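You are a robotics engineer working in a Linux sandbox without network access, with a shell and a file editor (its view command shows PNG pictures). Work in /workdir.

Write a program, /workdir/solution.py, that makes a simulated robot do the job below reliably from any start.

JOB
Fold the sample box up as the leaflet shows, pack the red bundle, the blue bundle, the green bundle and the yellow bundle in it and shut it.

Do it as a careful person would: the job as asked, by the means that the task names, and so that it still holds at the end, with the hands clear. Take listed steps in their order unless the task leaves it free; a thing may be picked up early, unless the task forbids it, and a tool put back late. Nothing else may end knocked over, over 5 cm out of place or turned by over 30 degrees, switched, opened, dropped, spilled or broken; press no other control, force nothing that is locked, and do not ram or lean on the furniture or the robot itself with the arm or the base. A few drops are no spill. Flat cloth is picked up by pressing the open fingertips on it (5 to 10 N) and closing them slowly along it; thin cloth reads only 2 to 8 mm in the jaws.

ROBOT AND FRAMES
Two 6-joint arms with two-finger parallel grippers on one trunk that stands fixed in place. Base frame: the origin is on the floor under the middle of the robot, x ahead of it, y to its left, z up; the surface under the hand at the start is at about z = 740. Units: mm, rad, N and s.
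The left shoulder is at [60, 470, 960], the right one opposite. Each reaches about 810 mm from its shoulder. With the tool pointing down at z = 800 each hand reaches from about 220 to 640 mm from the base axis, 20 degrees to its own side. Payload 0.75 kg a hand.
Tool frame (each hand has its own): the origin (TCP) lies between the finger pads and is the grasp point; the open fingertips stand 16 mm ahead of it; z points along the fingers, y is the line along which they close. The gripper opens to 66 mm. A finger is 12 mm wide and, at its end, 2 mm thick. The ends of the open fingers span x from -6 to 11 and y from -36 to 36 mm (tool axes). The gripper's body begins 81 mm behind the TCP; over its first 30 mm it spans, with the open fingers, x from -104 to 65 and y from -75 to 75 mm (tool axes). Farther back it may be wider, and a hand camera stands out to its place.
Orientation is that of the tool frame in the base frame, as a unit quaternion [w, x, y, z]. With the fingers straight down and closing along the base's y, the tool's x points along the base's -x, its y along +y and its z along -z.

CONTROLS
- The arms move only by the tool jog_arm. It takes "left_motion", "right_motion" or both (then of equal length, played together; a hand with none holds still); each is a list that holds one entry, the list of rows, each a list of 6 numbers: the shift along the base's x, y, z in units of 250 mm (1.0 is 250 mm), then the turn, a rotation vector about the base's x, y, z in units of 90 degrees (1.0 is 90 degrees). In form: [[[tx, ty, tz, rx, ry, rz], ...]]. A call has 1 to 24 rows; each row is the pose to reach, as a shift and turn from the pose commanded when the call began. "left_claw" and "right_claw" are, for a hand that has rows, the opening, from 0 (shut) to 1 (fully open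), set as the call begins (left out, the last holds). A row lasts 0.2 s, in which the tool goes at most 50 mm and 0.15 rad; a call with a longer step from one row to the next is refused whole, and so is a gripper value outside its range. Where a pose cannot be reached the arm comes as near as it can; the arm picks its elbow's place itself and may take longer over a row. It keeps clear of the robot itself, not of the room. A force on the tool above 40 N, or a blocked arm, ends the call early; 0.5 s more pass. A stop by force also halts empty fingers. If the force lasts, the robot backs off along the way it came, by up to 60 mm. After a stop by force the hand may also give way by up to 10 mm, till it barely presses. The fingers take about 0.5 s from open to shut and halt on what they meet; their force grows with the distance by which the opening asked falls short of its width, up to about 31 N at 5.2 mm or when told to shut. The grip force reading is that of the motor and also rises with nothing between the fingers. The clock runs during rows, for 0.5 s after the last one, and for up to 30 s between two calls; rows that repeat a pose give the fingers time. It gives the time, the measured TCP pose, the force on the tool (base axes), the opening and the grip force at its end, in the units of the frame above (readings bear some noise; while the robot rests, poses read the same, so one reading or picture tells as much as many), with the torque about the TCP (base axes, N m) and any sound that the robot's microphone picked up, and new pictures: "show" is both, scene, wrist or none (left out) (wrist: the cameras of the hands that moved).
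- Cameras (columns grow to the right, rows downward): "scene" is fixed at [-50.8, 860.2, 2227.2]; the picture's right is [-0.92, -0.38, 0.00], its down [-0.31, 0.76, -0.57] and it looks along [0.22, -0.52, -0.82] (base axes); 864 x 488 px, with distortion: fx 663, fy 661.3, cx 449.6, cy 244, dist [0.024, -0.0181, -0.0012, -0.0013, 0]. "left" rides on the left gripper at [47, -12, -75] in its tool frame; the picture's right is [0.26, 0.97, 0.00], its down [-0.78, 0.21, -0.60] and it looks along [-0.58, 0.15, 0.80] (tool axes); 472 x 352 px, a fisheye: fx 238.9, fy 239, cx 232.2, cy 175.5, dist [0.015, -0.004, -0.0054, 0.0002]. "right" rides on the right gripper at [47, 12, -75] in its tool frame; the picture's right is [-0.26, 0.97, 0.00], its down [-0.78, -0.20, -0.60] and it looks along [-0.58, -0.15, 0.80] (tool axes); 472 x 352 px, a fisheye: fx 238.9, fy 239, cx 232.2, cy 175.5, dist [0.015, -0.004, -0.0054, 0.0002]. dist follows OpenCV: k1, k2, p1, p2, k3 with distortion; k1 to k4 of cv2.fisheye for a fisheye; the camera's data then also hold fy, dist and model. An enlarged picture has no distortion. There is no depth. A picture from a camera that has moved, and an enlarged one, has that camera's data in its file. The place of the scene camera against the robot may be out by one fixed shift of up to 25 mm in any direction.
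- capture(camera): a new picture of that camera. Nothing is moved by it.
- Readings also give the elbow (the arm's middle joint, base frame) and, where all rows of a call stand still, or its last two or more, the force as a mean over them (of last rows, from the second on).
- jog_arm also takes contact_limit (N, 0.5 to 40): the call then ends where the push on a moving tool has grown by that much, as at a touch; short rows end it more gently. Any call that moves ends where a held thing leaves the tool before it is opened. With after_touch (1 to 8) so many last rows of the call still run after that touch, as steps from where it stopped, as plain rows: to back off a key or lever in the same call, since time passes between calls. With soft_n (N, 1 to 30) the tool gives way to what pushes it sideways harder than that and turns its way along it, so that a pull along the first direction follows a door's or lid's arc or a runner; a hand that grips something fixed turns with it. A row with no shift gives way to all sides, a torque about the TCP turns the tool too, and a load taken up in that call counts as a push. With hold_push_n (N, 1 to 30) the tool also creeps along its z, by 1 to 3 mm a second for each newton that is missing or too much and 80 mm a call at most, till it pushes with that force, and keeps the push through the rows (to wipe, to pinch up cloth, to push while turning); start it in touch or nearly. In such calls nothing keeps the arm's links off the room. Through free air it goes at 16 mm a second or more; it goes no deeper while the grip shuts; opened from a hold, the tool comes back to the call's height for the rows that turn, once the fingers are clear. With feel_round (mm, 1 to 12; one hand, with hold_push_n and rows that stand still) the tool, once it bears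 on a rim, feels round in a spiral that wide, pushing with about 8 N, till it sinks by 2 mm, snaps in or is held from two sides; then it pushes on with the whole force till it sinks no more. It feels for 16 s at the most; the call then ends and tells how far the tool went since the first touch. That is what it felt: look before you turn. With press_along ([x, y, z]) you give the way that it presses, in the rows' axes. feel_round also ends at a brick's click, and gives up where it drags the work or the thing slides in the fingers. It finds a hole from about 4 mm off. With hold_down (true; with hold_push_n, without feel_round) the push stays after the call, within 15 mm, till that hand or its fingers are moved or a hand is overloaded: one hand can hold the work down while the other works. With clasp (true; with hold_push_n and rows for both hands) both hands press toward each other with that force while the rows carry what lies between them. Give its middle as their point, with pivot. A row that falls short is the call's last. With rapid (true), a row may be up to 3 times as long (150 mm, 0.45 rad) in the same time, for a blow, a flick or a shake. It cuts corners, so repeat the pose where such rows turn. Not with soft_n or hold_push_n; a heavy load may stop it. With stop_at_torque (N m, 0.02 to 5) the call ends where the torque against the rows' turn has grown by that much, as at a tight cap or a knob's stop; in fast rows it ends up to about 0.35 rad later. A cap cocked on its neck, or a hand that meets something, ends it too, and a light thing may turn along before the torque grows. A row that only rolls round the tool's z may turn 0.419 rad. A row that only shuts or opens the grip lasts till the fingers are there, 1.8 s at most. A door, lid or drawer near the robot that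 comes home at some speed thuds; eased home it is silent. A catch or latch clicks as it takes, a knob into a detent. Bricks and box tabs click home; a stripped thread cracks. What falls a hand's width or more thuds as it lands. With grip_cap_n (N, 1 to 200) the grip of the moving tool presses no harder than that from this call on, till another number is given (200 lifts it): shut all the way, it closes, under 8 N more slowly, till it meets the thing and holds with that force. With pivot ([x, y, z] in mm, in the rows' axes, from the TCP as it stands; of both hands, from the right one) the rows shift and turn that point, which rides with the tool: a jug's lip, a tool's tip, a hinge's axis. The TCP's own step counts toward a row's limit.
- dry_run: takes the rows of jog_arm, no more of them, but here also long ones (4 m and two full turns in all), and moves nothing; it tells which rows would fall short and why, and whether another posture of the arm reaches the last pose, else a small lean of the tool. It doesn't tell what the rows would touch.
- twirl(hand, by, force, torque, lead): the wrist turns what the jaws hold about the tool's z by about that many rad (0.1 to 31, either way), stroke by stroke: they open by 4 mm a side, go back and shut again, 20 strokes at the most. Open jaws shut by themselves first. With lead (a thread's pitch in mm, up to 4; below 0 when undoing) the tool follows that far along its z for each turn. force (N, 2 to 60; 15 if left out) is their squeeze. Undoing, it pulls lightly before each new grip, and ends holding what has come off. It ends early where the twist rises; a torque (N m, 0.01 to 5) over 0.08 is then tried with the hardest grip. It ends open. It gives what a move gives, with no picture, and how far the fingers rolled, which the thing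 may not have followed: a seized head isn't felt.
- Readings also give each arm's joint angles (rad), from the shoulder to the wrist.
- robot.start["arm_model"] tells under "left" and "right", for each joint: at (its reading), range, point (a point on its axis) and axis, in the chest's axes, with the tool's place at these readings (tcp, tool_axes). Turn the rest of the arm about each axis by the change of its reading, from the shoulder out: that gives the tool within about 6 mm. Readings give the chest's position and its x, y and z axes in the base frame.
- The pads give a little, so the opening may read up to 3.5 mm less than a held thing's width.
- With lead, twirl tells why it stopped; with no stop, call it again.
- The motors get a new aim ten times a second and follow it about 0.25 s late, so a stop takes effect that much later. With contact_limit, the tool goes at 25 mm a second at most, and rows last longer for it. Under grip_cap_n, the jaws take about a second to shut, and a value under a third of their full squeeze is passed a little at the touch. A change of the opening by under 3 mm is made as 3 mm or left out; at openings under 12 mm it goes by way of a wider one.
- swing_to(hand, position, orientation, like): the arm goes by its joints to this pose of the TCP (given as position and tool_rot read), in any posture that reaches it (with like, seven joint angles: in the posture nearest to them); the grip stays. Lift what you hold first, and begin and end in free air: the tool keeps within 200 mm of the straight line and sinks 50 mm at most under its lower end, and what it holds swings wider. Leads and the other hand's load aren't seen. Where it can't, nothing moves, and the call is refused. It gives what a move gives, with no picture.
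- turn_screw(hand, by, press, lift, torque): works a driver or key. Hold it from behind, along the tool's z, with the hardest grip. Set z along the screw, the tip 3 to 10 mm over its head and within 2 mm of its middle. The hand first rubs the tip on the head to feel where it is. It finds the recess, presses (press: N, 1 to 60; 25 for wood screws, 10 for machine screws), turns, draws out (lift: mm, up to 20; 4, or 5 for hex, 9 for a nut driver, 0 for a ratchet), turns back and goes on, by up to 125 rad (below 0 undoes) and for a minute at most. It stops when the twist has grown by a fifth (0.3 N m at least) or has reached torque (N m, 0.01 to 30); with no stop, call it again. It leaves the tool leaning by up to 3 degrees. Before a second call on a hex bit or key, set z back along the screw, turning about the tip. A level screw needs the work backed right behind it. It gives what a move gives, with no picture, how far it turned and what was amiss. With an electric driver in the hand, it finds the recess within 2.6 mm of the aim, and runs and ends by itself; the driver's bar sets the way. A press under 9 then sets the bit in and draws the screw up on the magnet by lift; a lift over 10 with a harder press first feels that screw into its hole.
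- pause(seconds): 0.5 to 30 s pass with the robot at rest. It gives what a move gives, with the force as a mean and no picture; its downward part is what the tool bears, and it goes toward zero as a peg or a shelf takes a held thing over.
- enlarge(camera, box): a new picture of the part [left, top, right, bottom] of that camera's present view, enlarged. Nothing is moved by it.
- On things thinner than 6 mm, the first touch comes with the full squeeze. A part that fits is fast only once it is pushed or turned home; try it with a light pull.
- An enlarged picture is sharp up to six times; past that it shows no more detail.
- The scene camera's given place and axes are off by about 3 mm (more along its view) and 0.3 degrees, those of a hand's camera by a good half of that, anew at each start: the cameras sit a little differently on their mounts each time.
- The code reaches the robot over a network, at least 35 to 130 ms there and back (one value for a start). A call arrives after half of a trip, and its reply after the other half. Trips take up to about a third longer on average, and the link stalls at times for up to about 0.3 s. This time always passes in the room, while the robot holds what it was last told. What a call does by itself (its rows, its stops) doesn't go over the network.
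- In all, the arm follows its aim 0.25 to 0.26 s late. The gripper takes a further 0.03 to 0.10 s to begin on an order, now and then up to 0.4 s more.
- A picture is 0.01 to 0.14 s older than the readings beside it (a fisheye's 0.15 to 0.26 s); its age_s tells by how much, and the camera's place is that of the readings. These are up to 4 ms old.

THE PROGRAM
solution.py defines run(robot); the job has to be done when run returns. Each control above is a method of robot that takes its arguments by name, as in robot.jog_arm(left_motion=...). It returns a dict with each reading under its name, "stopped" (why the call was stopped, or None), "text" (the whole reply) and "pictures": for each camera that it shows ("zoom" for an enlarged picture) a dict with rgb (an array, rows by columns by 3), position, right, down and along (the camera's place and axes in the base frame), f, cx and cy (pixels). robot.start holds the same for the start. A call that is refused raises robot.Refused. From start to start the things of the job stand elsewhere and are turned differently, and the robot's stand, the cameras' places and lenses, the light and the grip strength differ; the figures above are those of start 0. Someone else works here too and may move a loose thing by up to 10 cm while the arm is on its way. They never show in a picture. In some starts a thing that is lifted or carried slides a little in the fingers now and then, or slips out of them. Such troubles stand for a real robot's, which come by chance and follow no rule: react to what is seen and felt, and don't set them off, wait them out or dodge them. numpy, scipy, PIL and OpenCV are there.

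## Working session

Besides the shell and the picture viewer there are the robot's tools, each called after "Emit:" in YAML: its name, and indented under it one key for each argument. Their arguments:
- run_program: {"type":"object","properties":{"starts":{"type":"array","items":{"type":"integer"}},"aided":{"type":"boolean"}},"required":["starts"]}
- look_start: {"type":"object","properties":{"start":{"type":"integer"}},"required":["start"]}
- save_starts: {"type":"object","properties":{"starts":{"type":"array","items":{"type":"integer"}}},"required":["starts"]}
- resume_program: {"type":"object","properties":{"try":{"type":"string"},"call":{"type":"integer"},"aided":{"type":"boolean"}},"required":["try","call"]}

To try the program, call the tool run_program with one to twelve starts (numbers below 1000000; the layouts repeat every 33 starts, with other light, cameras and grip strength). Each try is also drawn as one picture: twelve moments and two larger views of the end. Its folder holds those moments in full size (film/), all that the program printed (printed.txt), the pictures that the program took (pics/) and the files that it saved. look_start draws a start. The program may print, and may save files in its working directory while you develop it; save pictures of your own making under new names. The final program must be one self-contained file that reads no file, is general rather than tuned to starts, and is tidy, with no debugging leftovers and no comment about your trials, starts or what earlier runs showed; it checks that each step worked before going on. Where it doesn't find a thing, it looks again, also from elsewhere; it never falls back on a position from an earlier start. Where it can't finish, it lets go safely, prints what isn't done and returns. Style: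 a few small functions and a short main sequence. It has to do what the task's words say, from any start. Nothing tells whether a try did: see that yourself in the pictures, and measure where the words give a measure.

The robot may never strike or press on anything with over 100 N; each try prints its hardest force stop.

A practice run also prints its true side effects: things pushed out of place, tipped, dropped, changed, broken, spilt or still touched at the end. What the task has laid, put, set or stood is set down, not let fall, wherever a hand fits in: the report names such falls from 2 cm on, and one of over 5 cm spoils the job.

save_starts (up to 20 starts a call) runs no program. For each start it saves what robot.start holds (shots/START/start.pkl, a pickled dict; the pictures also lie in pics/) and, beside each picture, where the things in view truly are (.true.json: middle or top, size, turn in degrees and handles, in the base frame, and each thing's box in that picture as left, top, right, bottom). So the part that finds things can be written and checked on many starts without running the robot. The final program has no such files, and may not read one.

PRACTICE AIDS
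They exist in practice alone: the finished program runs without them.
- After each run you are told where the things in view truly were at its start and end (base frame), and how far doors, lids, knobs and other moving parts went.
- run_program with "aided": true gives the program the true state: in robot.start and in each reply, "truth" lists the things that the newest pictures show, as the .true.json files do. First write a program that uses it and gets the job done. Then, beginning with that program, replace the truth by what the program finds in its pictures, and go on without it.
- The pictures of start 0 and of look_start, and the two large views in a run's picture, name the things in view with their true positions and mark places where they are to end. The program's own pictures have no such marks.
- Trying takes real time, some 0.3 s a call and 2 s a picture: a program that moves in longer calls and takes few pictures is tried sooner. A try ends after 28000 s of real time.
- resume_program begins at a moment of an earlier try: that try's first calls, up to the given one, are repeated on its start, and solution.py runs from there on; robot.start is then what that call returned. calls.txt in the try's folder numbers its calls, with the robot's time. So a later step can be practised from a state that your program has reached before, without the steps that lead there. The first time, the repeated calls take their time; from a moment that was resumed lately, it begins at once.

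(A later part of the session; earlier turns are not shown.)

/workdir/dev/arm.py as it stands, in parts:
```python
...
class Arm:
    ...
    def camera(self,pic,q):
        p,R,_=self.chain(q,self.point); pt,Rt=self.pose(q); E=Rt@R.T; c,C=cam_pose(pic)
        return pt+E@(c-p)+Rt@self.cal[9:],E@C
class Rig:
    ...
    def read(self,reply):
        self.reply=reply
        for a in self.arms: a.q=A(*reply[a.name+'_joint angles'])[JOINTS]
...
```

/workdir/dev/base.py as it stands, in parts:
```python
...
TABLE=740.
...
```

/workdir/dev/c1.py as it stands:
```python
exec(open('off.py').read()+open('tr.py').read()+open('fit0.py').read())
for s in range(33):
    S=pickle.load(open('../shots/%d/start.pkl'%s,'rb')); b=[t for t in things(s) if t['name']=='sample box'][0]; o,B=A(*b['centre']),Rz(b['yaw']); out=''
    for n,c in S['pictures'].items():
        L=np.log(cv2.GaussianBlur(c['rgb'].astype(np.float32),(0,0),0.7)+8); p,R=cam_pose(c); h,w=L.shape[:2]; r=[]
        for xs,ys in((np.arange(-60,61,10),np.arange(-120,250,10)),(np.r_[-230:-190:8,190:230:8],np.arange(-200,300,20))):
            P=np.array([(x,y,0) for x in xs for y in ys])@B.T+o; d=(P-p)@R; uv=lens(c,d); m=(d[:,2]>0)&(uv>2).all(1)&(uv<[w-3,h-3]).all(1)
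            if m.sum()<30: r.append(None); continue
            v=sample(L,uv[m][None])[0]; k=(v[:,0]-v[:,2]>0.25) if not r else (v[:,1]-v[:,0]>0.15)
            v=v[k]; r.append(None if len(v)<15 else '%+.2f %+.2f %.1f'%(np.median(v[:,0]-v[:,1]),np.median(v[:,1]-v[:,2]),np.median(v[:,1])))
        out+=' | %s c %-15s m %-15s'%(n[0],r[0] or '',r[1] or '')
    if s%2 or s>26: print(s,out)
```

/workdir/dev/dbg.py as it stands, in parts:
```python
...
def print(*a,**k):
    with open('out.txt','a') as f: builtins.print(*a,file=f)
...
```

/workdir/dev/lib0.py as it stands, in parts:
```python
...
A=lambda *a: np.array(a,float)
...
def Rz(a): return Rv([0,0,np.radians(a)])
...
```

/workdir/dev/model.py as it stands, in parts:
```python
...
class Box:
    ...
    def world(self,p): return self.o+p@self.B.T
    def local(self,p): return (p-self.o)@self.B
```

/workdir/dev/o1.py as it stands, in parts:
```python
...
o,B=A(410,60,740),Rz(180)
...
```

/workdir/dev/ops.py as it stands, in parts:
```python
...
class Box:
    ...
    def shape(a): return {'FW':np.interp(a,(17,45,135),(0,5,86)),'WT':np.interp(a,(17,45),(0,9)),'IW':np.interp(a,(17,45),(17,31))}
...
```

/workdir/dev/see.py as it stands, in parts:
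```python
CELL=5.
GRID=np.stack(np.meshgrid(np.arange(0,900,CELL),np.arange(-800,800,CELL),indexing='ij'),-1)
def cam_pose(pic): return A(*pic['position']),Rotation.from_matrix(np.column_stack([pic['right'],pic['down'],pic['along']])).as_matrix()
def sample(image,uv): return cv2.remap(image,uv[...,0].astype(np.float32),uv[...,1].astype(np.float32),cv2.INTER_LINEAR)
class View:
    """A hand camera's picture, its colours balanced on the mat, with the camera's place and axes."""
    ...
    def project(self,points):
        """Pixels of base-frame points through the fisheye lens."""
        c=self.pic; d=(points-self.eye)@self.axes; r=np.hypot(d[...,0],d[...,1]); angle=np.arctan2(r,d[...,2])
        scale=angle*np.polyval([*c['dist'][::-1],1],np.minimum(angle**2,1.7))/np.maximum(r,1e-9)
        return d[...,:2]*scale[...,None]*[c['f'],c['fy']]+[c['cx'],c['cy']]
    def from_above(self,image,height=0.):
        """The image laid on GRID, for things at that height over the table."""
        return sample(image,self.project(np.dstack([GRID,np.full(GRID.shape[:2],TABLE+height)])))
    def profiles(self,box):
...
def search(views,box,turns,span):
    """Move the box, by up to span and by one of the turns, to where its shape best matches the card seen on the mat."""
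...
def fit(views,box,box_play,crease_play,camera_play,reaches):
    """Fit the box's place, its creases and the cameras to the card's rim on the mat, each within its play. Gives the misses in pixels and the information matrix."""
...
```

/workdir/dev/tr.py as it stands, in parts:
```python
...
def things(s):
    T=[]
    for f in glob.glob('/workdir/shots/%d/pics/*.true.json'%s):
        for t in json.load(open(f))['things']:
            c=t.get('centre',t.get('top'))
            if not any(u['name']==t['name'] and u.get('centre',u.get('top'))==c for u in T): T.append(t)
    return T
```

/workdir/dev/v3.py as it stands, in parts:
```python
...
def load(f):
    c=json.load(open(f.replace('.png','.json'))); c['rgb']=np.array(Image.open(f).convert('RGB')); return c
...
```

```bash
cd /workdir/dev; for f in e11.py e15.py e17.py e18.py e19.py e21.py e22.py e23.py old/cal0.py old/fit0.py off.py tr.py v4.py v5.py sheet.py; do echo "## $f"; cat $f; done; ls ../runs | tail -5; ls ../shots | head -50
```

```text
## e11.py
@guarded
def run(robot):
    g=Rig(robot); g.X={}; L,R=g.arms; VERB[0]=0
    o,B=true_frame(robot.start)
    g.swing(L,A(350,200,1000),DOWN); g.swing(R,A(350,-200,1000),DOWN)
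    box=Box(calibrate(g,A(o[0],o[1],rv(B)[2]))); look=aided_look(g,box)
    g.move({L:(A(400,150,900),Rz(-90)@DOWN),R:(A(400,-200,900),Rz(90)@DOWN)}); look(); print(g.X['gauge'],NCALL[0])
    drag(g,box,{L:(0,-40),R:(0,250)},A(368,86,np.pi)); look(); print(box.v)
    ratchet(g,box,{L:('LS',-65,hand(L),49.3),R:('LW',265,hand(R),41)},42,look,16)
    drag(g,box,{L:(0,-40),R:(0,250)},A(400,86,np.pi)); look(); print(box.v)
    ratchet(g,box,{L:('RS',-55,hand(L),49.3),R:('RW',245,hand(R),41)},42,look,14)
    print(NCALL[0])
## e15.py
@guarded
def run(robot):
    g,box,look=resumed(robot); L,R=g.arms; VERB[0]=0; look(); HIDE[:]=['RW','LW','IW','WT']
    fold_edge(g,box,L,R,'LS',0,49.3,hand(L,35),hand(R,35),(35,0),154); look(); print(tt(g.reply),NCALL[0])
    fold_edge(g,box,R,L,'RS',0,49.3,hand(R,35),hand(L,35),(-35,0),157); look(); print(tt(g.reply),NCALL[0])
    for n,x in(('LF',25),('RF',-25)):
        fold_ear(g,box,L,R,n,hand(L,35),hand(R,35),(x,20),148); look(); print('done',tt(g.reply),NCALL[0]); assert box.ang[n]>60
    for n,x in(('LB',25),('RB',-25)):
        fold_ear(g,box,R,L,n,hand(R,35),hand(L,35),(x,-20),148); look(); print('done',tt(g.reply),NCALL[0]); assert box.ang[n]>60
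    HIDE[:]=['LB','RB','RW','LW']
    lift_front(g,box,L,R,hand(L,0,90),hand(R,35),(45,25)); look(); print('done',tt(g.reply),NCALL[0])
## e17.py
@guarded
def run(robot):
    g,box,look=resumed(robot); L,R=g.arms; HIDE[:]=['LB','RB','RW','LW']; VERB[0]=0; look()
    lift_front(g,box,L,R,hand(L,0,90),hand(R,35),(45,30)); look(); print('done',tt(g.reply),NCALL[0]); VERB[0]=1
    roll_front(g,box,L,hand(L,0,90)); look(); print(tt(g.reply),NCALL[0])
## e18.py
@guarded
def run(robot):
    g,box,look=resumed(robot); L,R=g.arms; HIDE[:]=['LB','RB','RW','LW']; VERB[0]=1; look()
    RP=hand(L,0); L.point=A(2.5,0,0)
    stage(g,box,{L:(A(0,-86.5,70),RP),R:(A(0,100,95),hand(R,35))},claw={L:60},gap=40)
    def go(z,f,hold=3): g.move({L:box.at((0,-86.5,z),RP,(0,0,-f))},step=8,hold=hold); print({k:v for k,v in g.reply.items() if 'sound' in k or 'micro' in k})
    go(60,0); go(52,5); go(52,12); go(52,18); go(52,22,10); go(52,0); go(70,0); look(); print(tt(g.reply))
## e19.py
@guarded
def run(robot):
    g,box,look=resumed(robot); L,R=g.arms; HIDE[:]=['LF','RF','FW','IW','WT','LS','RS']; VERB[0]=0; look=aided_look(g,box,('left','right')); look()
    def shift(goal,spots):
        stage(g,box,{a:(A(*spots[a],0),hand(a,25)) for a in spots},gap=0); drag(g,box,spots,goal); look(); print(box.v,NCALL[0])
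    fold_edge(g,box,R,L,'LW',240,41,hand(R,35),hand(L,35),(35,230),160); look(); print(tt(g.reply),NCALL[0])
    fold_edge(g,box,R,L,'RW',240,41,hand(R,35),hand(L,35),(-35,220),160); look(); print(tt(g.reply),NCALL[0])
    fold_edge(g,box,R,L,'FL',0,40.7,hand(R,0,-90),hand(L,35),(0,175),160); look(); print(tt(g.reply),NCALL[0])
    shift(A(392,15,np.pi),{L:(0,0),R:(0,230)})
    lift_lid(g,box,R,L,(-10,-10)); look(); print(tt(g.reply),NCALL[0]); VERB[0]=1
    shut_lid(g,box,R,L); look(); print(tt(g.reply),NCALL[0])
## e21.py
@guarded
def run(robot):
    g,box,look=resumed(robot); L,R=g.arms; HIDE[:]=['LF','RF','FW','IW','WT','LS','RS']; VERB[0]=0; look=aided_look(g,box,('left','right')); look()
    def shift(goal,spots):
        stage(g,box,{a:(A(*spots[a],0),hand(a,25)) for a in spots},gap=0); drag(g,box,spots,goal); look(); print(box.v,NCALL[0])
    fold_edge(g,box,R,L,'FL',0,40.7,hand(R,0,-90),hand(L,35),(0,175),106); look(); print(tt(g.reply),NCALL[0])
    shift(A(392,15,np.pi),{L:(0,0),R:(0,230)})
    lift_lid(g,box,R,L,(-10,-10)); look(); print(tt(g.reply),NCALL[0]); VERB[0]=1
    shut_lid(g,box,R,L); look(); print(tt(g.reply),NCALL[0])
## e22.py
@guarded
def run(robot):
    g,box,look=resumed(robot); L,R=g.arms; HIDE[:]=['LF','RF','FW','IW','WT','LS','RS']; VERB[0]=1; look=aided_look(g,box,('left','right')); look()
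    shut_lid(g,box,R,L); look(); print(tt(g.reply),NCALL[0])
## e23.py
@guarded
def run(robot):
    g,box,look=resumed(robot); H,P=g.arms; HIDE[:]=['LF','RF','FW','IW','WT','LS','RS','LB','RB','LW','RW']; VERB[0]=1
    RH=hand(H,50)
    def tuck(a,fl,f=0,r=23):
        c,d,w=panel_axes({'BW':89,'LD':a-89,'FL':fl},'FL',-25); return box.at(c+r*d-(1.5+4.5*abs(w@RH[:,0]))*w,RH,f*w)
    def stop(y=91.5,z=38,f=0): return box.at((20,y,z),hand(P,50),(0,-f,0))
    g.call('capture',camera='left'); g.call('enlarge',camera='scene',box=[380,150,600,330])
    for t in[(157,65,1),(158,70,2),(158.5,75,2.5),(159,80,3),(160,90,4)]:
        g.move({H:tuck(*t),P:stop(f=0)},step=6,show='wrist')
## old/cal0.py
def solve_cal(g,views,box):
    sig=A(*[.012,.012,.015,.025,.025,.06],3,3,3,1.5,1.5,1.5)
    def res(x):
        out=[]; o,B=A(x[24],x[25],TABLE),Rv(UP*x[26])
        for i,a in enumerate(g.arms): a.cal=x[12*i:12*i+12]; out.append(a.cal/sig)
        for a,pic,q,p,R,W in views:
            c,C=a.camera(pic,q); out.append(W@np.r_[(c-o)@B-p,rv(B.T@C@R.T)])
        return np.concatenate(out)
    x=np.r_[g.arms[0].cal,g.arms[1].cal,box]
    for it in range(2):
        r=res(x); J=np.array([(res(x+e*1e-4)-r)/1e-4 for e in np.eye(27)]).T
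        x=x-np.linalg.lstsq(J,r,rcond=None)[0]
    r=res(x); return x[24:],np.sqrt((r[24:].reshape(-1,6)**2).mean(1))
def calibrate(g,box):
    views=[]
    L,R=g.arms
    for i,(x,y,z,yaw,tx,ty) in enumerate([(400,130,920,90,0,0),(330,130,840,60,10,-15),(480,130,830,100,20,10),(420,150,820,80,-15,0),(330,140,830,20,0,10),(460,170,850,130,10,-10),(380,120,800,90,25,0)]):
        g.move({a:(A(x,s*y-40,z),Rx(-s*tx)@Ry(ty)@Rz(-s*yaw)@DOWN) for a,s in((L,1),(R,-1))},hold=1)
        for a in g.arms:
            pic,q=g.snap(a); o,B=A(*box[:2],TABLE),Rv(UP*box[2]); c,C=a.camera(pic,q)
            r=fit_flat(pic,(c-o)@B,B.T@C)
            if r is None or r[2]<60: print('bad view'); continue
            W=np.linalg.cholesky(np.linalg.inv(r[4]+np.diag(A(.4,.4,.4,.002,.002,.002)**2))).T
            views.append((a,pic,q,r[0],r[1],W))
        box,rms=solve_cal(g,views,box)
    print('cal',box[:2],np.degrees(box[2]),rms,[np.r_[a.cal[:6]*1000,a.cal[6:]] for a in g.arms])
    return box
## old/fit0.py
def channels(c):
    if 'hue' not in c:
        L=np.log(cv2.GaussianBlur(c['rgb'].astype(np.float32),(0,0),0.7)+8)
        c['hue']=L[...,0]-L[...,1]; c['lum']=L.mean(2); c['sat']=L[...,1]-L[...,2]
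    return c
def sample(im,uv): return cv2.remap(im,uv[...,0].astype(np.float32),uv[...,1].astype(np.float32),cv2.INTER_LINEAR,borderMode=cv2.BORDER_REPLICATE)
def fit_flat(c,p,R,dbg=False):
    channels(c); h,w=c['hue'].shape; p0,R0=p.copy(),R.copy()
    for reach in(30,30,20,14,10,7,5,3,3):
        k,P,W,T,backed,F=outline({},p)
        uv=lens(c,(P-p)@R); m=(uv>3).all(1)&(uv<[w-4,h-4]).all(1)&~backed
        P,W,T,uv=P[m],W[m],T[m],uv[m]
        if len(P)<10: return None
        G=np.stack([(lens(c,(P+e*.1-p)@R)-uv)*10 for e in np.eye(3)],-1)
        t=np.einsum('nij,nj->ni',G,T); n=np.c_[t[:,1],-t[:,0]]/np.linalg.norm(t,axis=1)[:,None]
        n*=np.sign((n*np.einsum('nij,nj->ni',G,W)).sum(1))[:,None]
        s=np.arange(-reach-2,reach+2.1,0.5); Q=uv[:,None]+n[:,None]*s[None,:,None]
        H=sample(c['hue'],Q); S=sample(c['sat'],Q)
        g=H[:,:-8]-H[:,8:]; g1=(H[:,3:-5]-H[:,5:-3])
        ok=(H[:,:-8]>0.06)&(H[:,8:]<-0.08)
        sc=np.where(ok,g1,0)*np.exp(-(s[4:-4]/reach)**2); i=sc.argmax(1); r=np.arange(len(i)); good=(sc[r,i]>0.015)&(i>0)&(i<sc.shape[1]-1)
        i=np.clip(i,1,sc.shape[1]-2); a,b,cc=g1[r,i-1],g1[r,i],g1[r,i+1]
        d=s[4:-4][i]+0.5*np.clip(0.5*(a-cc)/(a-2*b+cc-1e-9),-1,1)
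        gn=np.einsum('ni,nij->nj',n,G); J=np.c_[-gn,-np.cross(P-p,gn)][good]; d=d[good]
        if len(d)<10: return None
        prior=np.diag([1/20]*3+[1/0.08]*3)**2; x0=np.r_[p0-p,rv(R0@R.T)]; x=np.zeros(6); sg=max(reach/4,0.5)
        for it in range(5):
            wt=1/(1+((d-J@x)/(sg*(3 if it==0 else 1)))**2)**2/sg**2
            Hs=(J.T*wt)@J+prior; x=np.linalg.solve(Hs,(J.T*wt)@d+prior@x0)
        p=p+x[:3]; R=Rv(x[3:])@R
    e=d-J@x
    return p,R,(np.abs(e)<1).sum(),np.median(np.abs(e)),np.linalg.inv(Hs)
def draw(c,p,R,ang={},S=2):
    im=cv2.resize(c['rgb'],None,fx=S,fy=S,interpolation=cv2.INTER_CUBIC)
    k,P,W,T,b,F=outline(ang,p)
    for (u,v),bb in zip(lens(c,(P-p)@R),b):
        if abs(u)<5000 and abs(v)<5000: cv2.circle(im,(int((u+.5)*S),int((v+.5)*S)),1,(0,0,255) if bb else (255,0,0),-1)
    return im
## off.py
import pickle,sys,glob
exec(open('base.py').read()+open('model.py').read()+open('arm.py').read()+open('see.py').read())
np.set_printoptions(precision=2,suppress=True,linewidth=200)
S=pickle.load(open('../shots/0/start.pkl','rb'))
L,R=Arm('left',S),Arm('right',S)
## tr.py
import json,glob,pickle
def things(s):
    T=[]
    for f in glob.glob('/workdir/shots/%d/pics/*.true.json'%s):
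        for t in json.load(open(f))['things']:
            c=t.get('centre',t.get('top'))
            if not any(u['name']==t['name'] and u.get('centre',u.get('top'))==c for u in T): T.append(t)
    return T
## v4.py
exec(open('off.py').read()+open('tr.py').read())
import time
for s in range(0,33):
    S=pickle.load(open('../shots/%d/start.pkl'%s,'rb')); b=[t for t in things(s) if t['name']=='sample box'][0]; out='%d %s %d'%(s,b['centre'][:2],b['yaw']%360); t0=time.time()
    for n in('left','right'):
        a=Arm(n,S); res=[]
        for yaw in(0,np.pi):
            v=View(S['pictures'][n],a); box=Box((400,0,yaw)); search([v],box,range(-90,90,6),250); pl=box.place
            miss,_=fit([v],box,.01,{},20,(30,30,20,14,10,7,5,3,3)); res.append(((miss<1).sum(),pl))
        res.sort(key=lambda r:-r[0]); out+=' | %d/%d %.0f %.0f %.0f'%(res[0][0],res[1][0],*res[0][1][:2],np.degrees(res[0][1][2])%360)
    print(out,'%.1f'%(time.time()-t0))
## v5.py
exec(open('off.py').read()+open('tr.py').read())
from PIL import Image
ims=[]; VS=[]
for s in range(0,33):
    S=pickle.load(open('../shots/%d/start.pkl'%s,'rb')); T=things(s); b=[t for t in T if t['name']=='sample box'][0]
    for n in('left','right'):
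        a=Arm(n,S); v=View(S['pictures'][n],a); box=Box((400,0,np.radians(b['yaw']))); search([v],box,range(-12,13,6),250)
        miss,_=fit([v],box,.01,{},20,(30,30,20,14,10,7,5,3,3)); true=Box((*b['centre'][:2],np.radians(b['yaw'])))
        if (miss<1).sum()<100: continue
        v.eye=true.world(box.local(v.eye)); v.axes=true.B@box.B.T@v.axes
        for t in T:
            if t['name']!='bundle': continue
            u,w=np.meshgrid(np.arange(-50,50.),np.arange(-40,40.)); P=np.stack([u,w,0*u+8],-1)@Rz(t['yaw']).T+t['centre']; uv=v.project(P)
            if (uv>0).all() and (uv<[472,352]).all() and np.linalg.norm((v.eye-t['centre'])[:2])<300: ims.append(sample(v.pic['rgb'],uv)); VS.append((sample(v.hue,uv),sample(v.warmth,uv)))
print(len(ims)); ims=ims[:40]+[ims[0]*0]*(40-len(ims))
Image.fromarray(np.vstack([np.hstack(ims[i:i+8]) for i in range(0,40,8)])).resize((1280,640),Image.BICUBIC).save('/tmp/a.png')
for h,w in VS[:16]: print(np.median(h[33:47,18:28]),np.median(w[33:47,18:28]),'cork %.2f %.2f'%(np.median(h[56:60,25:75]),np.median(w[56:60,25:75])))
## sheet.py
import sys,glob
from PIL import Image
d=sorted(glob.glob('/workdir/runs/*'))[-int(sys.argv[4]) if len(sys.argv)>4 else -1]
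fs=sorted(glob.glob(d+'/pics/*'+sys.argv[1]+'.png'),key=lambda f:int(f.split('/')[-1].split('_')[0]))
fs=eval('fs['+sys.argv[2]+']'); n=int(sys.argv[3]); ims=[Image.open(f) for f in fs]; w=1280//n; h=w*ims[0].size[1]//ims[0].size[0]
S=Image.new('RGB',(w*n,h*((len(ims)+n-1)//n)))
for i,im in enumerate(ims): S.paste(im.resize((w,h)),(i%n*w,i//n*h))
S.save('/tmp/a.png'); print([f.split('/')[-1] for f in fs])
053_start22
054_start22
055_start22
056_start22
057_start22
0
1
10
11
12
13
14
15
16
17
18
19
2
20
21
22
23
24
25
26
27
28
29
3
30
31
32
4
5
6
7
8
9
```

View /workdir/start0/pics/000_scene.png

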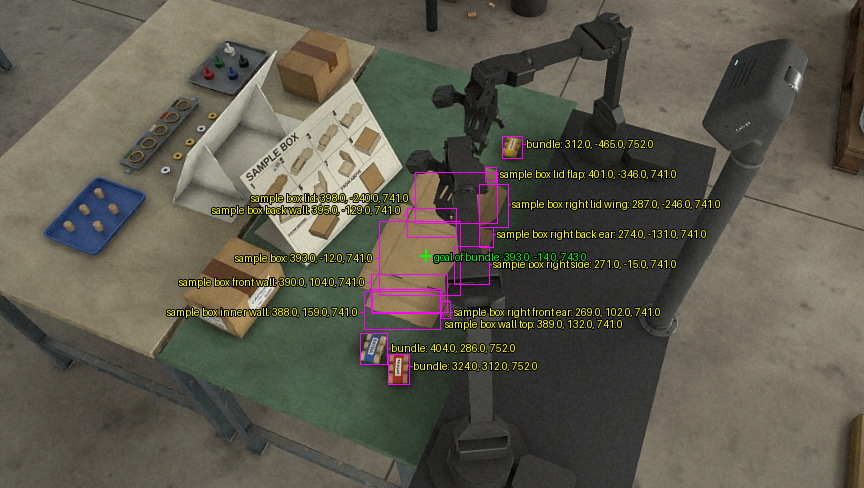

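```bash
cd /workdir/dev; python3 - <<'P'
exec(open('tr.py').read())
import numpy as np
for s in range(33):
    T=things(s); b=[t for t in T if t['name']=='sample box'][0]; B=sorted([t for t in T if t['name']=='bundle'],key=lambda t:-t['centre'][1])
    print(s,'%d,%d,%d'%(*b['centre'][:2],b['yaw']%360),'|',' '.join('%d,%d,%d%s'%(*t['centre'][:2],t['yaw']%180,'*%d'%d if (d:=np.hypot(t['centre'][0]-60,abs(t['centre'][1])-470))>560 else '') for t in B))
P
```

```text
0 393,-12,181 | 324,312,112 404,286,99 312,-465,95 435,-564,33
1 432,69,175 | 462,425,129 547,391,100 535,-349,156 467,-445,119
2 477,54,181 | 660,412,175*602 290,342,104 669,-281,96*637 394,-442,27
3 429,21,152 | 373,360,5 671,269,128*643 526,-295,146 454,-415,37
4 410,162,156 | 295,424,123 595,420,59 642,-205,171*639 361,-431,127
5 472,75,154 | 608,455,37 386,312,68 650,-360,77*600 445,-369,116
6 446,8,165 | 306,323,24 496,319,117 617,-264,56*593 323,-456,101
7 426,49,194 | 494,512,91 327,309,138 376,-359,92 573,-364,149
8 354,4,180 | 542,299,92 383,293,22 337,-398,170 403,-533,88
9 435,-5,181 | 459,319,5 577,309,61 333,-398,60 497,-442,35
10 443,116,181 | 439,422,55 328,359,4 312,-268,161 539,-316,130
11 404,6,158 | 324,365,112 581,294,105 589,-443,4 396,-512,132
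12 389,82,149 | 499,467,91 366,373,28 418,-364,105 635,-416,157*577
13 407,94,186 | 498,373,179 550,304,4 515,-348,0 420,-371,78
14 383,61,185 | 320,413,158 494,353,151 630,-380,151*577 419,-389,90
15 446,88,183 | 533,361,104 334,353,47 281,-292,75 473,-511,146
16 357,-1,173 | 563,359,176 456,282,6 644,-287,0*612
17 410,38,152 | 422,459,119 511,314,123 549,-257,105 276,-407,49
18 402,22,149 | 600,423,86 410,334,16 546,-251,82 438,-405,52
19 471,48,180 | 394,378,123 603,317,173*564 289,-259,100 428,-421,63
20 438,91,182 | 402,433,61 325,331,113 323,-301,93 534,-432,53
21 446,106,185 | 574,430,143 626,315,138*586 374,-328,145 485,-338,110
22 466,52,182 | 358,374,55 468,373,69 566,-363,108 384,-366,105
23 402,55,159 | 560,290,94 690,148,115*707 342,-419,167 472,-479,178
24 385,66,149 | 358,404,30 676,306,46*637 361,-326,84 487,-446,131
25 453,109,184 | 560,478,151 413,412,1 342,-287,73 735,-294,83*697
26 428,68,159 | 380,432,104 563,348,173 506,-268,125 443,-382,175
27 340,50,148 | 283,355,78 450,348,140 500,-326,134 324,-416,85
28 409,-71,31 | 427,497,52 633,291,128*600 392,-345,109 620,-361,11*570
29 388,42,175 | 365,311,124 532,305,86 293,-379,122 426,-461,101
30 330,2,179 | 405,328,146 267,312,57 515,-380,104 306,-521,42
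31 351,131,189 | 371,448,124 548,362,66 423,-363,56 313,-405,142
32 444,177,194 | 641,493,80*581 387,465,81 450,-252,46 482,-370,97
```

View /workdir/start0/pics/000_left.png

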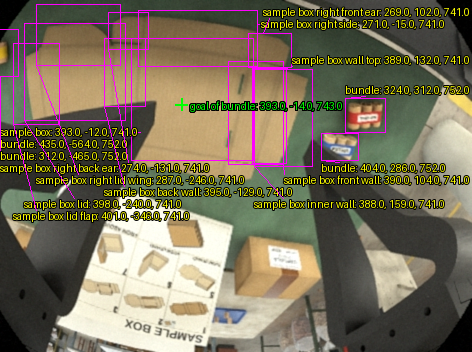

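```bash
cd /workdir; df -h . | tail -1; ls runs/057_start22; for r in $(ls runs | tail -20); do if grep -q "click" runs/$r/out.txt 2>/dev/null; then echo $r; fi; done; cat dev/e16.py dev/e20.py
```

```text
/dev/vda        252G  2.0G   80G   3% /
calls.txt
film
film.png
log.pkl
out.txt
pics
printed.txt
solution.py
046_start22
@guarded
def run(robot):
    g,box,look=resumed(robot); L,R=g.arms; VERB[0]=0; look()
    for n,x in(('LF',25),('RF',-25)):
        fold_ear(g,box,L,R,n,hand(L,35),hand(R,35),(x,10),150); look(); print('done',tt(g.reply),NCALL[0])
    assert min(box.ang['LF'],box.ang['RF'])>70
    lift_front(g,box,L,R,hand(L,0,90),hand(R,35),(50,45)); look(); print('done',tt(g.reply),NCALL[0])
    assert box.ang['FW']>30
    VERB[0]=1
    roll_front(g,box,L,hand(L,0,90)); rise(g,R); look(); print(tt(g.reply),NCALL[0])
@guarded
def run(robot):
    g,box,look=resumed(robot); L,R=g.arms; HIDE[:]=['LF','RF','FW','IW','WT','LS','RS']; VERB[0]=1; look=aided_look(g,box,('left','right','scene')); look()
    lift_lid(g,box,R,L,(-10,-10)); look(); print(tt(g.reply),NCALL[0])
    shut_lid(g,box,R,L); look(); print(tt(g.reply),NCALL[0])
```

```bash
cd /workdir/runs; for r in 043 044 045 046; do echo "#### $r"; d=$(ls -d ${r}_*); sed -n '/^@guarded/,$p' $d/solution.py | grep -v '^CK=' | tail -8 | cut -c1-220; tail -22 $d/out.txt | cut -c1-170; done
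```

```text
#### 043
    fold_edge(g,box,L,R,'LS',0,49.3,hand(L,35),hand(R,35),(35,0),154); look(); print(tt(g.reply),NCALL[0])
    fold_edge(g,box,R,L,'RS',0,49.3,hand(R,35),hand(L,35),(-35,0),157); look(); print(tt(g.reply),NCALL[0])
    for n,x in(('LF',25),('RF',-25)):
        fold_ear(g,box,L,R,n,hand(L,35),hand(R,35),(x,20),148); look(); print('done',tt(g.reply),NCALL[0]); assert box.ang[n]>60
    for n,x in(('LB',25),('RB',-25)):
        fold_ear(g,box,R,L,n,hand(R,35),hand(L,35),(x,-20),148); look(); print('done',tt(g.reply),NCALL[0]); assert box.ang[n]>60
    HIDE[:]=['LB','RB','RW','LW']
    lift_front(g,box,L,R,hand(L,0,90),hand(R,35),(45,25)); look(); print('done',tt(g.reply),NCALL[0])
101:103 t200; 119:125 t200; 141:139 t166; 154:145 t174; 154:146 t219; 154:146 t258; 154:148 t295; 154:149 t326; 154:148 t347; 154:152 t375;  LB=-73 LF=-73 LS=159 RB=-1 RF
LB=-39 LF=-39 LS=94 RB=-1 RF=-1 RS=83 411,91,742 y-179 t0 156
98:101 t200; 117:122 t200; 138:140 t170; 156:146 t161; 157:148 t224; 157:151 t273; 157:152 t308; 157:154 t338;  LB=-39 LF=-39 LS=94 RB=-66 RF=-66 RS=157 413,89,741 y-179 
LB=-39 LF=-39 LS=94 RB=-34 RF=-34 RS=92 413,89,742 y-179 t0 174
LF=52 LS=92 RB=-34 RF=-34 RS=92 413,89,741 y-179 t0
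LF=84 LS=92 RB=-34 RF=-34 RS=92 413,90,741 y-179 t0
done LF=84 LS=92 RB=-34 RF=-34 RS=92 413,90,742 y-179 t0 194
LB=-39 LF=84 LS=92 RB=-34 RF=51 RS=92 413,90,741 y-179 t0
LB=-39 LF=84 LS=92 RB=-34 RF=86 RS=92 413,90,741 y-179 t0
done LB=-39 LF=84 LS=92 RB=-34 RF=86 RS=92 413,89,742 y-179 t0 214
LF=84 LS=92 RF=86 RS=92 414,88,741 y-179 t0
FAILED Failed('right arm cannot reach [485.  33. 755.] (15)')
wall 138 calls 225
#### 044
@guarded
def run(robot):
    g,box,look=resumed(robot); L,R=g.arms; HIDE[:]=['LB','RB','RW','LW']; VERB[0]=0; look()
    lift_front(g,box,L,R,hand(L,0,90),hand(R,35),(45,30)); look(); print('done',tt(g.reply),NCALL[0]); VERB[0]=1
    roll_front(g,box,L,hand(L,0,90)); look(); print(tt(g.reply),NCALL[0])
89 FW=41 IW=38 LF=85 LS=89 RF=87 RS=90 WT=13 413,89,741 y-179 t0
   CLOSE 224 6
135 FW=85 IW=34 LF=89 LS=88 RF=89 RS=90 WT=10 413,89,741 y-179 t0
done FW=46 IW=19 LF=85 LS=88 RF=87 RS=90 WT=1 413,89,741 y-179 t0 228
229 l -24.1,-170.1,56.4 e 0.9,-0.8,-1.3 F -0,-1,3 w62   | FW=46 IW=19 LF=85 LS=88 RF=87 RS=90 WT=1 413,89,741 y-179 t0
230 l -21.8,-84.9,71.5 e 3.2,0.9,-1.8 F 9,-8,4 w62   | FW=90 IW=24 LF=90 LS=88 RF=90 RS=90 WT=6 413,89,741 y-179 t0
231 l -22.3,-71.5,56.7 e 2.7,2.1,-3.9 F 6,-4,8 w63   | FW=90 IW=41 LF=90 LS=88 RF=90 RS=90 WT=43 413,89,741 y-179 t0
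232 l -22.5,-76.5,43.9 e 2.5,-4.3,-5.3 F 8,-1,12 w63   | FW=84 IW=41 LF=89 LS=90 RF=89 RS=90 WT=81 413,89,741 y-179 t0
233 l -22.9,-76.8,41.9 e 2.1,-4.3,-1.6 F -2,9,15 w63   | FW=85 IW=55 LF=89 LS=90 RF=89 RS=90 WT=77 413,89,741 y-179 t0
234 l -29.5,-61.3,21.7 e -4.6,-5.5,-4.2 F -3,3,3 w62   | FW=88 IW=48 LF=90 LS=90 RF=90 RS=90 WT=93 413,89,741 y-179 t0
235 l -26.6,-68.5,15.2 e -1.6,-9.5,-8.8 F 4,-1,4 w51   | FW=89 IW=57 LF=90 LS=90 RF=90 RS=90 WT=97 413,89,741 y-179 t0
236 l -26.4,-72.1,15.1 e -1.5,-11.7,-7.5 F 8,-4,6 w38   | FW=89 IW=63 LF=90 LS=90 RF=90 RS=90 WT=96 413,90,741 y-179 t0
237 l -22.6,-66.6,15.5 e 2.4,-3.6,-5.2 F 7,-6,6 w28   | FW=90 IW=55 LF=90 LS=90 RF=90 RS=90 WT=96 413,91,741 y-178 t0
238 l -23.1,-73.3,15.3 e 1.9,-4.8,-2.0 F -3,1,12 w22   | FW=89 IW=62 LF=90 LS=90 RF=90 RS=90 WT=96 413,90,741 y-179 t0
239 l -23.7,-77.1,15.6 e 1.3,-2.5,0.5 F -3,2,13 w21   | FW=89 IW=65 LF=90 LS=90 RF=90 RS=90 WT=95 413,90,741 y-179 t0
240 l -23.0,-80.4,14.9 e 1.9,0.5,1.1 F -5,5,5 w19   | FW=89 IW=76 LF=90 LS=90 RF=90 RS=90 WT=87 413,90,741 y-179 t0
23.1 FW=89 IW=78 LF=90 LS=90 RF=90 RS=90 WT=86 413,90,741 y-179 t0
242 l -23.6,-80.4,15.9 e 1.4,0.5,2.0 F 3,-1,-2 w25   | FW=88 IW=74 LF=90 LS=90 RF=90 RS=90 WT=85 413,90,741 y-179 t0
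FW=88 IW=74 LF=90 LS=90 RF=90 RS=90 WT=85 413,90,741 y-179 t0
243 l -26.0,-82.3,107.4 e -1.1,-1.4,-2.6 F 1,-0,-5 w25   | FW=51 IW=42 LF=87 LS=90 RF=87 RS=90 WT=55 413,90,741 y-178 t0
FW=51 IW=42 LF=87 LS=90 RF=87 RS=90 WT=55 413,90,741 y-178 t0 244
wall 156 calls 244
#### 045
@guarded
def run(robot):
    g,box,look=resumed(robot); L,R=g.arms; HIDE[:]=['LB','RB','RW','LW']; VERB[0]=1; look()
    RP=hand(L,0,90); L.point=A(2.5,0,0)
    def go(y,z,w,f,hold=3): g.move({L:box.at((-25,y,z),RP,f)},claw={L:w},step=8,hold=hold)
    go(-82,15,24,(0,0,0)); go(-82,8,24,(0,0,-10)); go(-86,8,0,(0,0,-3),6); go(-88,8,0,(0,-8,0),6); go(-88,10,0,(0,-8,8),6); go(-88,8,0,(0,0,0),6);  go(-88,10,0,(0,-8,12),6); go(-88,8,0,(0,0,-10),6)
    print(g.reply['text'][-400:])
    go(-88,10,25,(0,0,0)); rise(g,L,z=110); look(); print(tt(g.reply))
243 l -23.4,-82.2,16.4 e 1.6,-0.2,1.4 F 10,-8,1 w24   | FW=88 IW=71 LF=90 LS=90 RF=90 RS=90 WT=86 413,90,741 y-179 t0
244 l -22.7,-80.9,2.3 e 2.3,1.1,-5.7 F 4,-4,12 w25   | FW=89 IW=70 LF=90 LS=90 RF=90 RS=90 WT=91 413,90,741 y-179 t0
245 l -22.9,-88.6,2.2 e 2.1,-2.6,-5.8 F -8,7,-5 w8   | FW=90 IW=109 LF=90 LS=90 RF=90 RS=90 WT=71 413,90,741 y-179 t0
246 l -20.7,-90.0,1.5 e 4.3,-2.0,-6.5 F -5,15,-8 w8   | FW=90 IW=109 LF=90 LS=90 RF=90 RS=90 WT=71 413,91,741 y-178 t0
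247 l -17.9,-92.7,2.6 e 7.1,-4.7,-7.4 F -2,13,-15 w8   | FW=90 IW=109 LF=90 LS=90 RF=90 RS=90 WT=71 411,94,742 y-177 t0
248 l -19.9,-92.4,1.8 e 5.1,-4.4,-6.2 F 2,-2,5 w8   | FW=90 IW=109 LF=90 LS=90 RF=90 RS=90 WT=71 412,93,741 y-178 t0
249 l -18.5,-93.4,6.4 e 6.5,-5.4,-3.6 F -1,13,-16 w8   | BW=1 FW=90 IW=109 LF=90 LS=90 RF=90 RS=90 WT=71 411,94,744 y-177 t1
250 l -19.6,-93.0,1.8 e 5.4,-5.0,-6.2 F 8,-6,16 w8   | FW=90 IW=107 LF=90 LS=90 RF=90 RS=90 WT=73 412,94,741 y-177 t0
right_mean force: [0.2, 2.17, 18.43]
right_wrist_torque: [0.1, 0.08, -0.08]
right_gripper_width: 29.8
right_grasp_force: 0.2
right_joint angles: [0.941, 0.89, 0.0, 1.316, 0.742, 0.522, -1.232]
right_elbow: [220.0, -251.0, 1103.0]
left joints allow a turn about the tool's z of: [3.665, -2.269]
chest position: [-0.3, -0.0, 959.9]
chest axes: [[1.0, 0.0, 0.0005], [0.0, 1.0, 0.0], [-0.0005, 0.0, 1.0]]
251 l -23.2,-95.1,5.1 e 1.8,-7.1,-4.9 F -3,2,-6 w25   | FW=90 IW=104 LF=90 LS=90 RF=90 RS=90 WT=75 412,93,741 y-178 t0
252 l -27.2,-92.1,106.4 e -2.2,-4.1,-3.6 F 0,-2,-7 w25   | FW=90 IW=104 LF=90 LS=90 RF=90 RS=90 WT=75 412,93,741 y-178 t0
FW=90 IW=104 LF=90 LS=90 RF=90 RS=90 WT=75 412,93,741 y-178 t0
wall 71 calls 253
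#### 046
@guarded
def run(robot):
    g,box,look=resumed(robot); L,R=g.arms; HIDE[:]=['LB','RB','RW','LW']; VERB[0]=1; look()
    RP=hand(L,0); L.point=A(2.5,0,0)
    stage(g,box,{L:(A(0,-86.5,70),RP),R:(A(0,100,95),hand(R,35))},claw={L:60},gap=40)
    def go(z,f,hold=3): g.move({L:box.at((0,-86.5,z),RP,(0,0,-f))},step=8,hold=hold); print({k:v for k,v in g.reply.items() if 'sound' in k or 'micro' in k})
    go(60,0); go(52,5); go(52,12); go(52,18); go(52,22,10); go(52,0); go(70,0); look(); print(tt(g.reply))
255 l -30.0,-88.3,107.9 e -2.6,-3.8,-2.1 F -2,0,-6 w25  r 48.2,31.5,92.4 e 3.5,-1.8,-2.6 F 0,0,-6 w30   | FW=90 IW=103 LS=90 RS=90 WT=76 412,93,742 y-178 t0
256 l -0.6,-88.3,94.7 e -0.6,-1.8,-0.3 F 9,-8,1 w60  r 0.6,99.0,94.8 e 0.6,-1.0,-0.2 F 9,8,2 w30   | FW=90 IW=103 LS=90 RS=90 WT=76 412,93,742 y-178 t0
257 l -1.1,-87.7,59.4 e -1.1,-1.2,-0.6 F -2,1,3 w60   | FW=90 IW=103 LS=90 RS=90 WT=76 412,93,742 y-178 t0
{}
   SOUND ['heard: click, click']
258 l -0.2,-88.3,51.9 e -0.2,-1.8,-0.1 F 2,-2,15 w60   | FW=90 IW=97 LS=90 RS=90 WT=82 412,93,742 y-178 t0
{}
259 l -0.1,-87.8,51.0 e -0.1,-1.3,-1.0 F -0,-0,20 w60   | FW=90 IW=90 LS=90 RS=90 WT=89 412,93,742 y-177 t0
{}
260 l 0.1,-88.1,50.5 e 0.1,-1.6,-1.5 F -5,3,27 w60   | FW=90 IW=89 LS=90 RS=90 WT=90 412,93,742 y-178 t0
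{}
261 l 0.1,-88.1,50.9 e 0.1,-1.6,-1.1 F -5,2,32 w60   | FW=90 IW=89 LS=90 RS=90 WT=90 412,93,742 y-178 t0
{}
262 l 0.4,-88.4,50.5 e 0.4,-1.9,-1.5 F 1,-2,4 w61   | FW=89 IW=89 LS=90 RS=90 WT=90 412,93,742 y-178 t0
{}
263 l -0.4,-87.2,67.7 e -0.4,-0.6,-2.3 F 0,-1,-6 w60   | FW=89 IW=89 LS=90 RS=90 WT=90 411,93,742 y-177 t0
{}
FW=89 IW=89 LS=90 RS=90 WT=90 411,93,742 y-177 t0
wall 40 calls 264
```

```bash
cd /workdir/dev; cp ops.py arm.py see.py dbg.py old/ 2>/dev/null; mv old/see.py old/see5.py; mv old/arm.py old/arm5.py; mv old/ops.py old/ops5.py; mv old/dbg.py old/dbg5.py; mkdir -p old/e; mv e[0-9]*.py c1.py k1.py o1.py v1.py v2.py v3.py lib0.py aid.py cal0.py fit0.py old/e/
python3 - <<'P'
import re
s=open('see.py').read()
s=s.replace("""CELL=5.
GRID=np.stack(np.meshgrid(np.arange(0,900,CELL),np.arange(-800,800,CELL),indexing='ij'),-1)""","""CELL=5.
GRID,FINE_GRID=[np.stack(np.meshgrid(np.arange(0,900,cell),np.arange(-800,800,cell),indexing='ij'),-1) for cell in(CELL,2.)]""")
s=s.replace('''    def from_above(self,image,height=0.):
        """The image laid on GRID, for things at that height over the table."""
        return sample(image,self.project(np.dstack([GRID,np.full(GRID.shape[:2],TABLE+height)])))''','''    def from_above(self,image,grid=GRID,height=0.):
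        """The image laid on a grid over the table, for things at that height."""
        return sample(image,self.project(np.dstack([grid,np.full(grid.shape[:2],TABLE+height)])))''')
s+='''BANDS={'red':lambda hue,warmth:(hue>0.45)&(hue-warmth>0.35),'blue':lambda hue,warmth:warmth<-0.13,'green':lambda hue,warmth:hue<-0.42,'yellow':lambda hue,warmth:(warmth>0.62)&(hue>-0.15)}
def bundles_in(view,height=22.):
    """The bundles in a view, by the colour of their band: x, y, the turn of their long axis and their distance from the camera."""
    hue,warmth,light,cork=view.from_above(np.dstack([view.hue,view.warmth,view.log.max(-1),view.card]),FINE_GRID,height).transpose(2,0,1); found={}
    for colour,test in BANDS.items():
        band=cv2.morphologyEx((test(hue,warmth)&(light>3.9)).astype(np.uint8),cv2.MORPH_CLOSE,np.ones((7,7))); best=0
        for contour in cv2.findContours(band,cv2.RETR_EXTERNAL,cv2.CHAIN_APPROX_SIMPLE)[0]:
            middle,size,turn=cv2.minAreaRect(FINE_GRID[contour[:,0,1],contour[:,0,0]].astype(np.float32)); turn+=90*(size[0]>size[1])
            if not(12<min(size)<45 and 25<max(size)<85): continue
            ends=A(*middle)+A(*[(x,y) for x in(-28,-22,22,28) for y in(-12,0,12)])@Rz(turn)[:2,:2].T
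            score=sample(cork,((ends-FINE_GRID[0,0])/2)[None,:,::-1]).mean()-abs(np.log(4*cv2.contourArea(contour)/1000+0.01))/3
            if score>max(best,0.3): best=score; found[colour]=A(*middle,turn,np.linalg.norm(view.eye-[*middle,TABLE+height]))
    return found
'''
open('see.py','w').write(s)
P
cat > v6.py <<'P'
exec(open('off.py').read()+open('tr.py').read())
import time
tot=hit=0; t0=time.time()
for s in range(0,33):
    S=pickle.load(open('../shots/%d/start.pkl'%s,'rb')); T=things(s); b=[t for t in T if t['name']=='sample box'][0]; B=[t for t in T if t['name']=='bundle']; out=''
    for n in('left','right'):
        a=Arm(n,S); v=View(S['pictures'][n],a); box=Box((400,0,np.radians(b['yaw']))); search([v],box,range(-12,13,6),250)
        miss,_=fit([v],box,.01,{},20,(30,30,20,14,10,7,5,3,3)); true=Box((*b['centre'][:2],np.radians(b['yaw'])))
        v.eye=true.world(box.local(v.eye)); v.axes=true.B@box.B.T@v.axes
        for c,f in bundles_in(v).items():
            t=min(B,key=lambda t:np.linalg.norm(t['centre'][:2]-f[:2])); d=np.linalg.norm(t['centre'][:2]-f[:2])
            out+=' %s:%.0f/%.0f'%(c[0],d,(f[2]-t['yaw']+90)%180-90)+('(%d,%d)'%tuple(f[:2]) if d>30 else '')
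        out+=' |'
    print(s,out)
print(time.time()-t0)
P
python3 v6.py
```

```text
0  r:32/76(338,283) | r:37/68(339,278) b:36/81(410,251) y:18/85 |
1  | |
2  r:37/-77(623,408) | |
3  b:1/-87 | |
4  | y:16/90 |
5  | |
6  b:4/-89 | |
7  b:29/89 y:306/-80(248,695) | r:29/79 g:8/-89 y:13/-89 |
8  r:29/80 b:5/-89 y:310/-22(234,565) | g:3/90 |
9  r:36/74(560,277) | y:3/88 |
10  b:5/-90 | |
11  r:12/88 | y:33/76(556,-443) |
12  b:7/-88 y:345/-19(188,669) | b:29/-78 |
13  b:9/-87 g:44/-72(426,-328) | |
14  r:3/86 | |
15  r:8/-89 g:34/-83(293,-260) | g:9/-87 |
16  r:9/-87 b:10/-86 | |
17  b:10/85 | y:10/-88 |
18  | y:25/-82 |
19  r:8/88 | y:10/-80 |
20  | r:32/79(336,301) |
21  y:424/43(228,675) | |
22  r:6/-90 b:8/89 | y:32/-81(551,-334) |
23  | y:25/79 |
24  r:6/-90 b:36/78(650,280) | |
25  r:13/-89 g:39/-78(349,-248) y:37/-44(728,-257) | |
26  b:30/-79 y:35/89(487,-238) | y:21/-89 |
27  r:7/89 b:3/89 | |
28  b:19/-85 | |
29  r:6/87 | r:35/56(381,280) y:14/-88 |
30  r:22/89 | |
31  r:8/88 b:6/87 | y:29/78 |
32  b:12/88 | |
7.794022083282471
```

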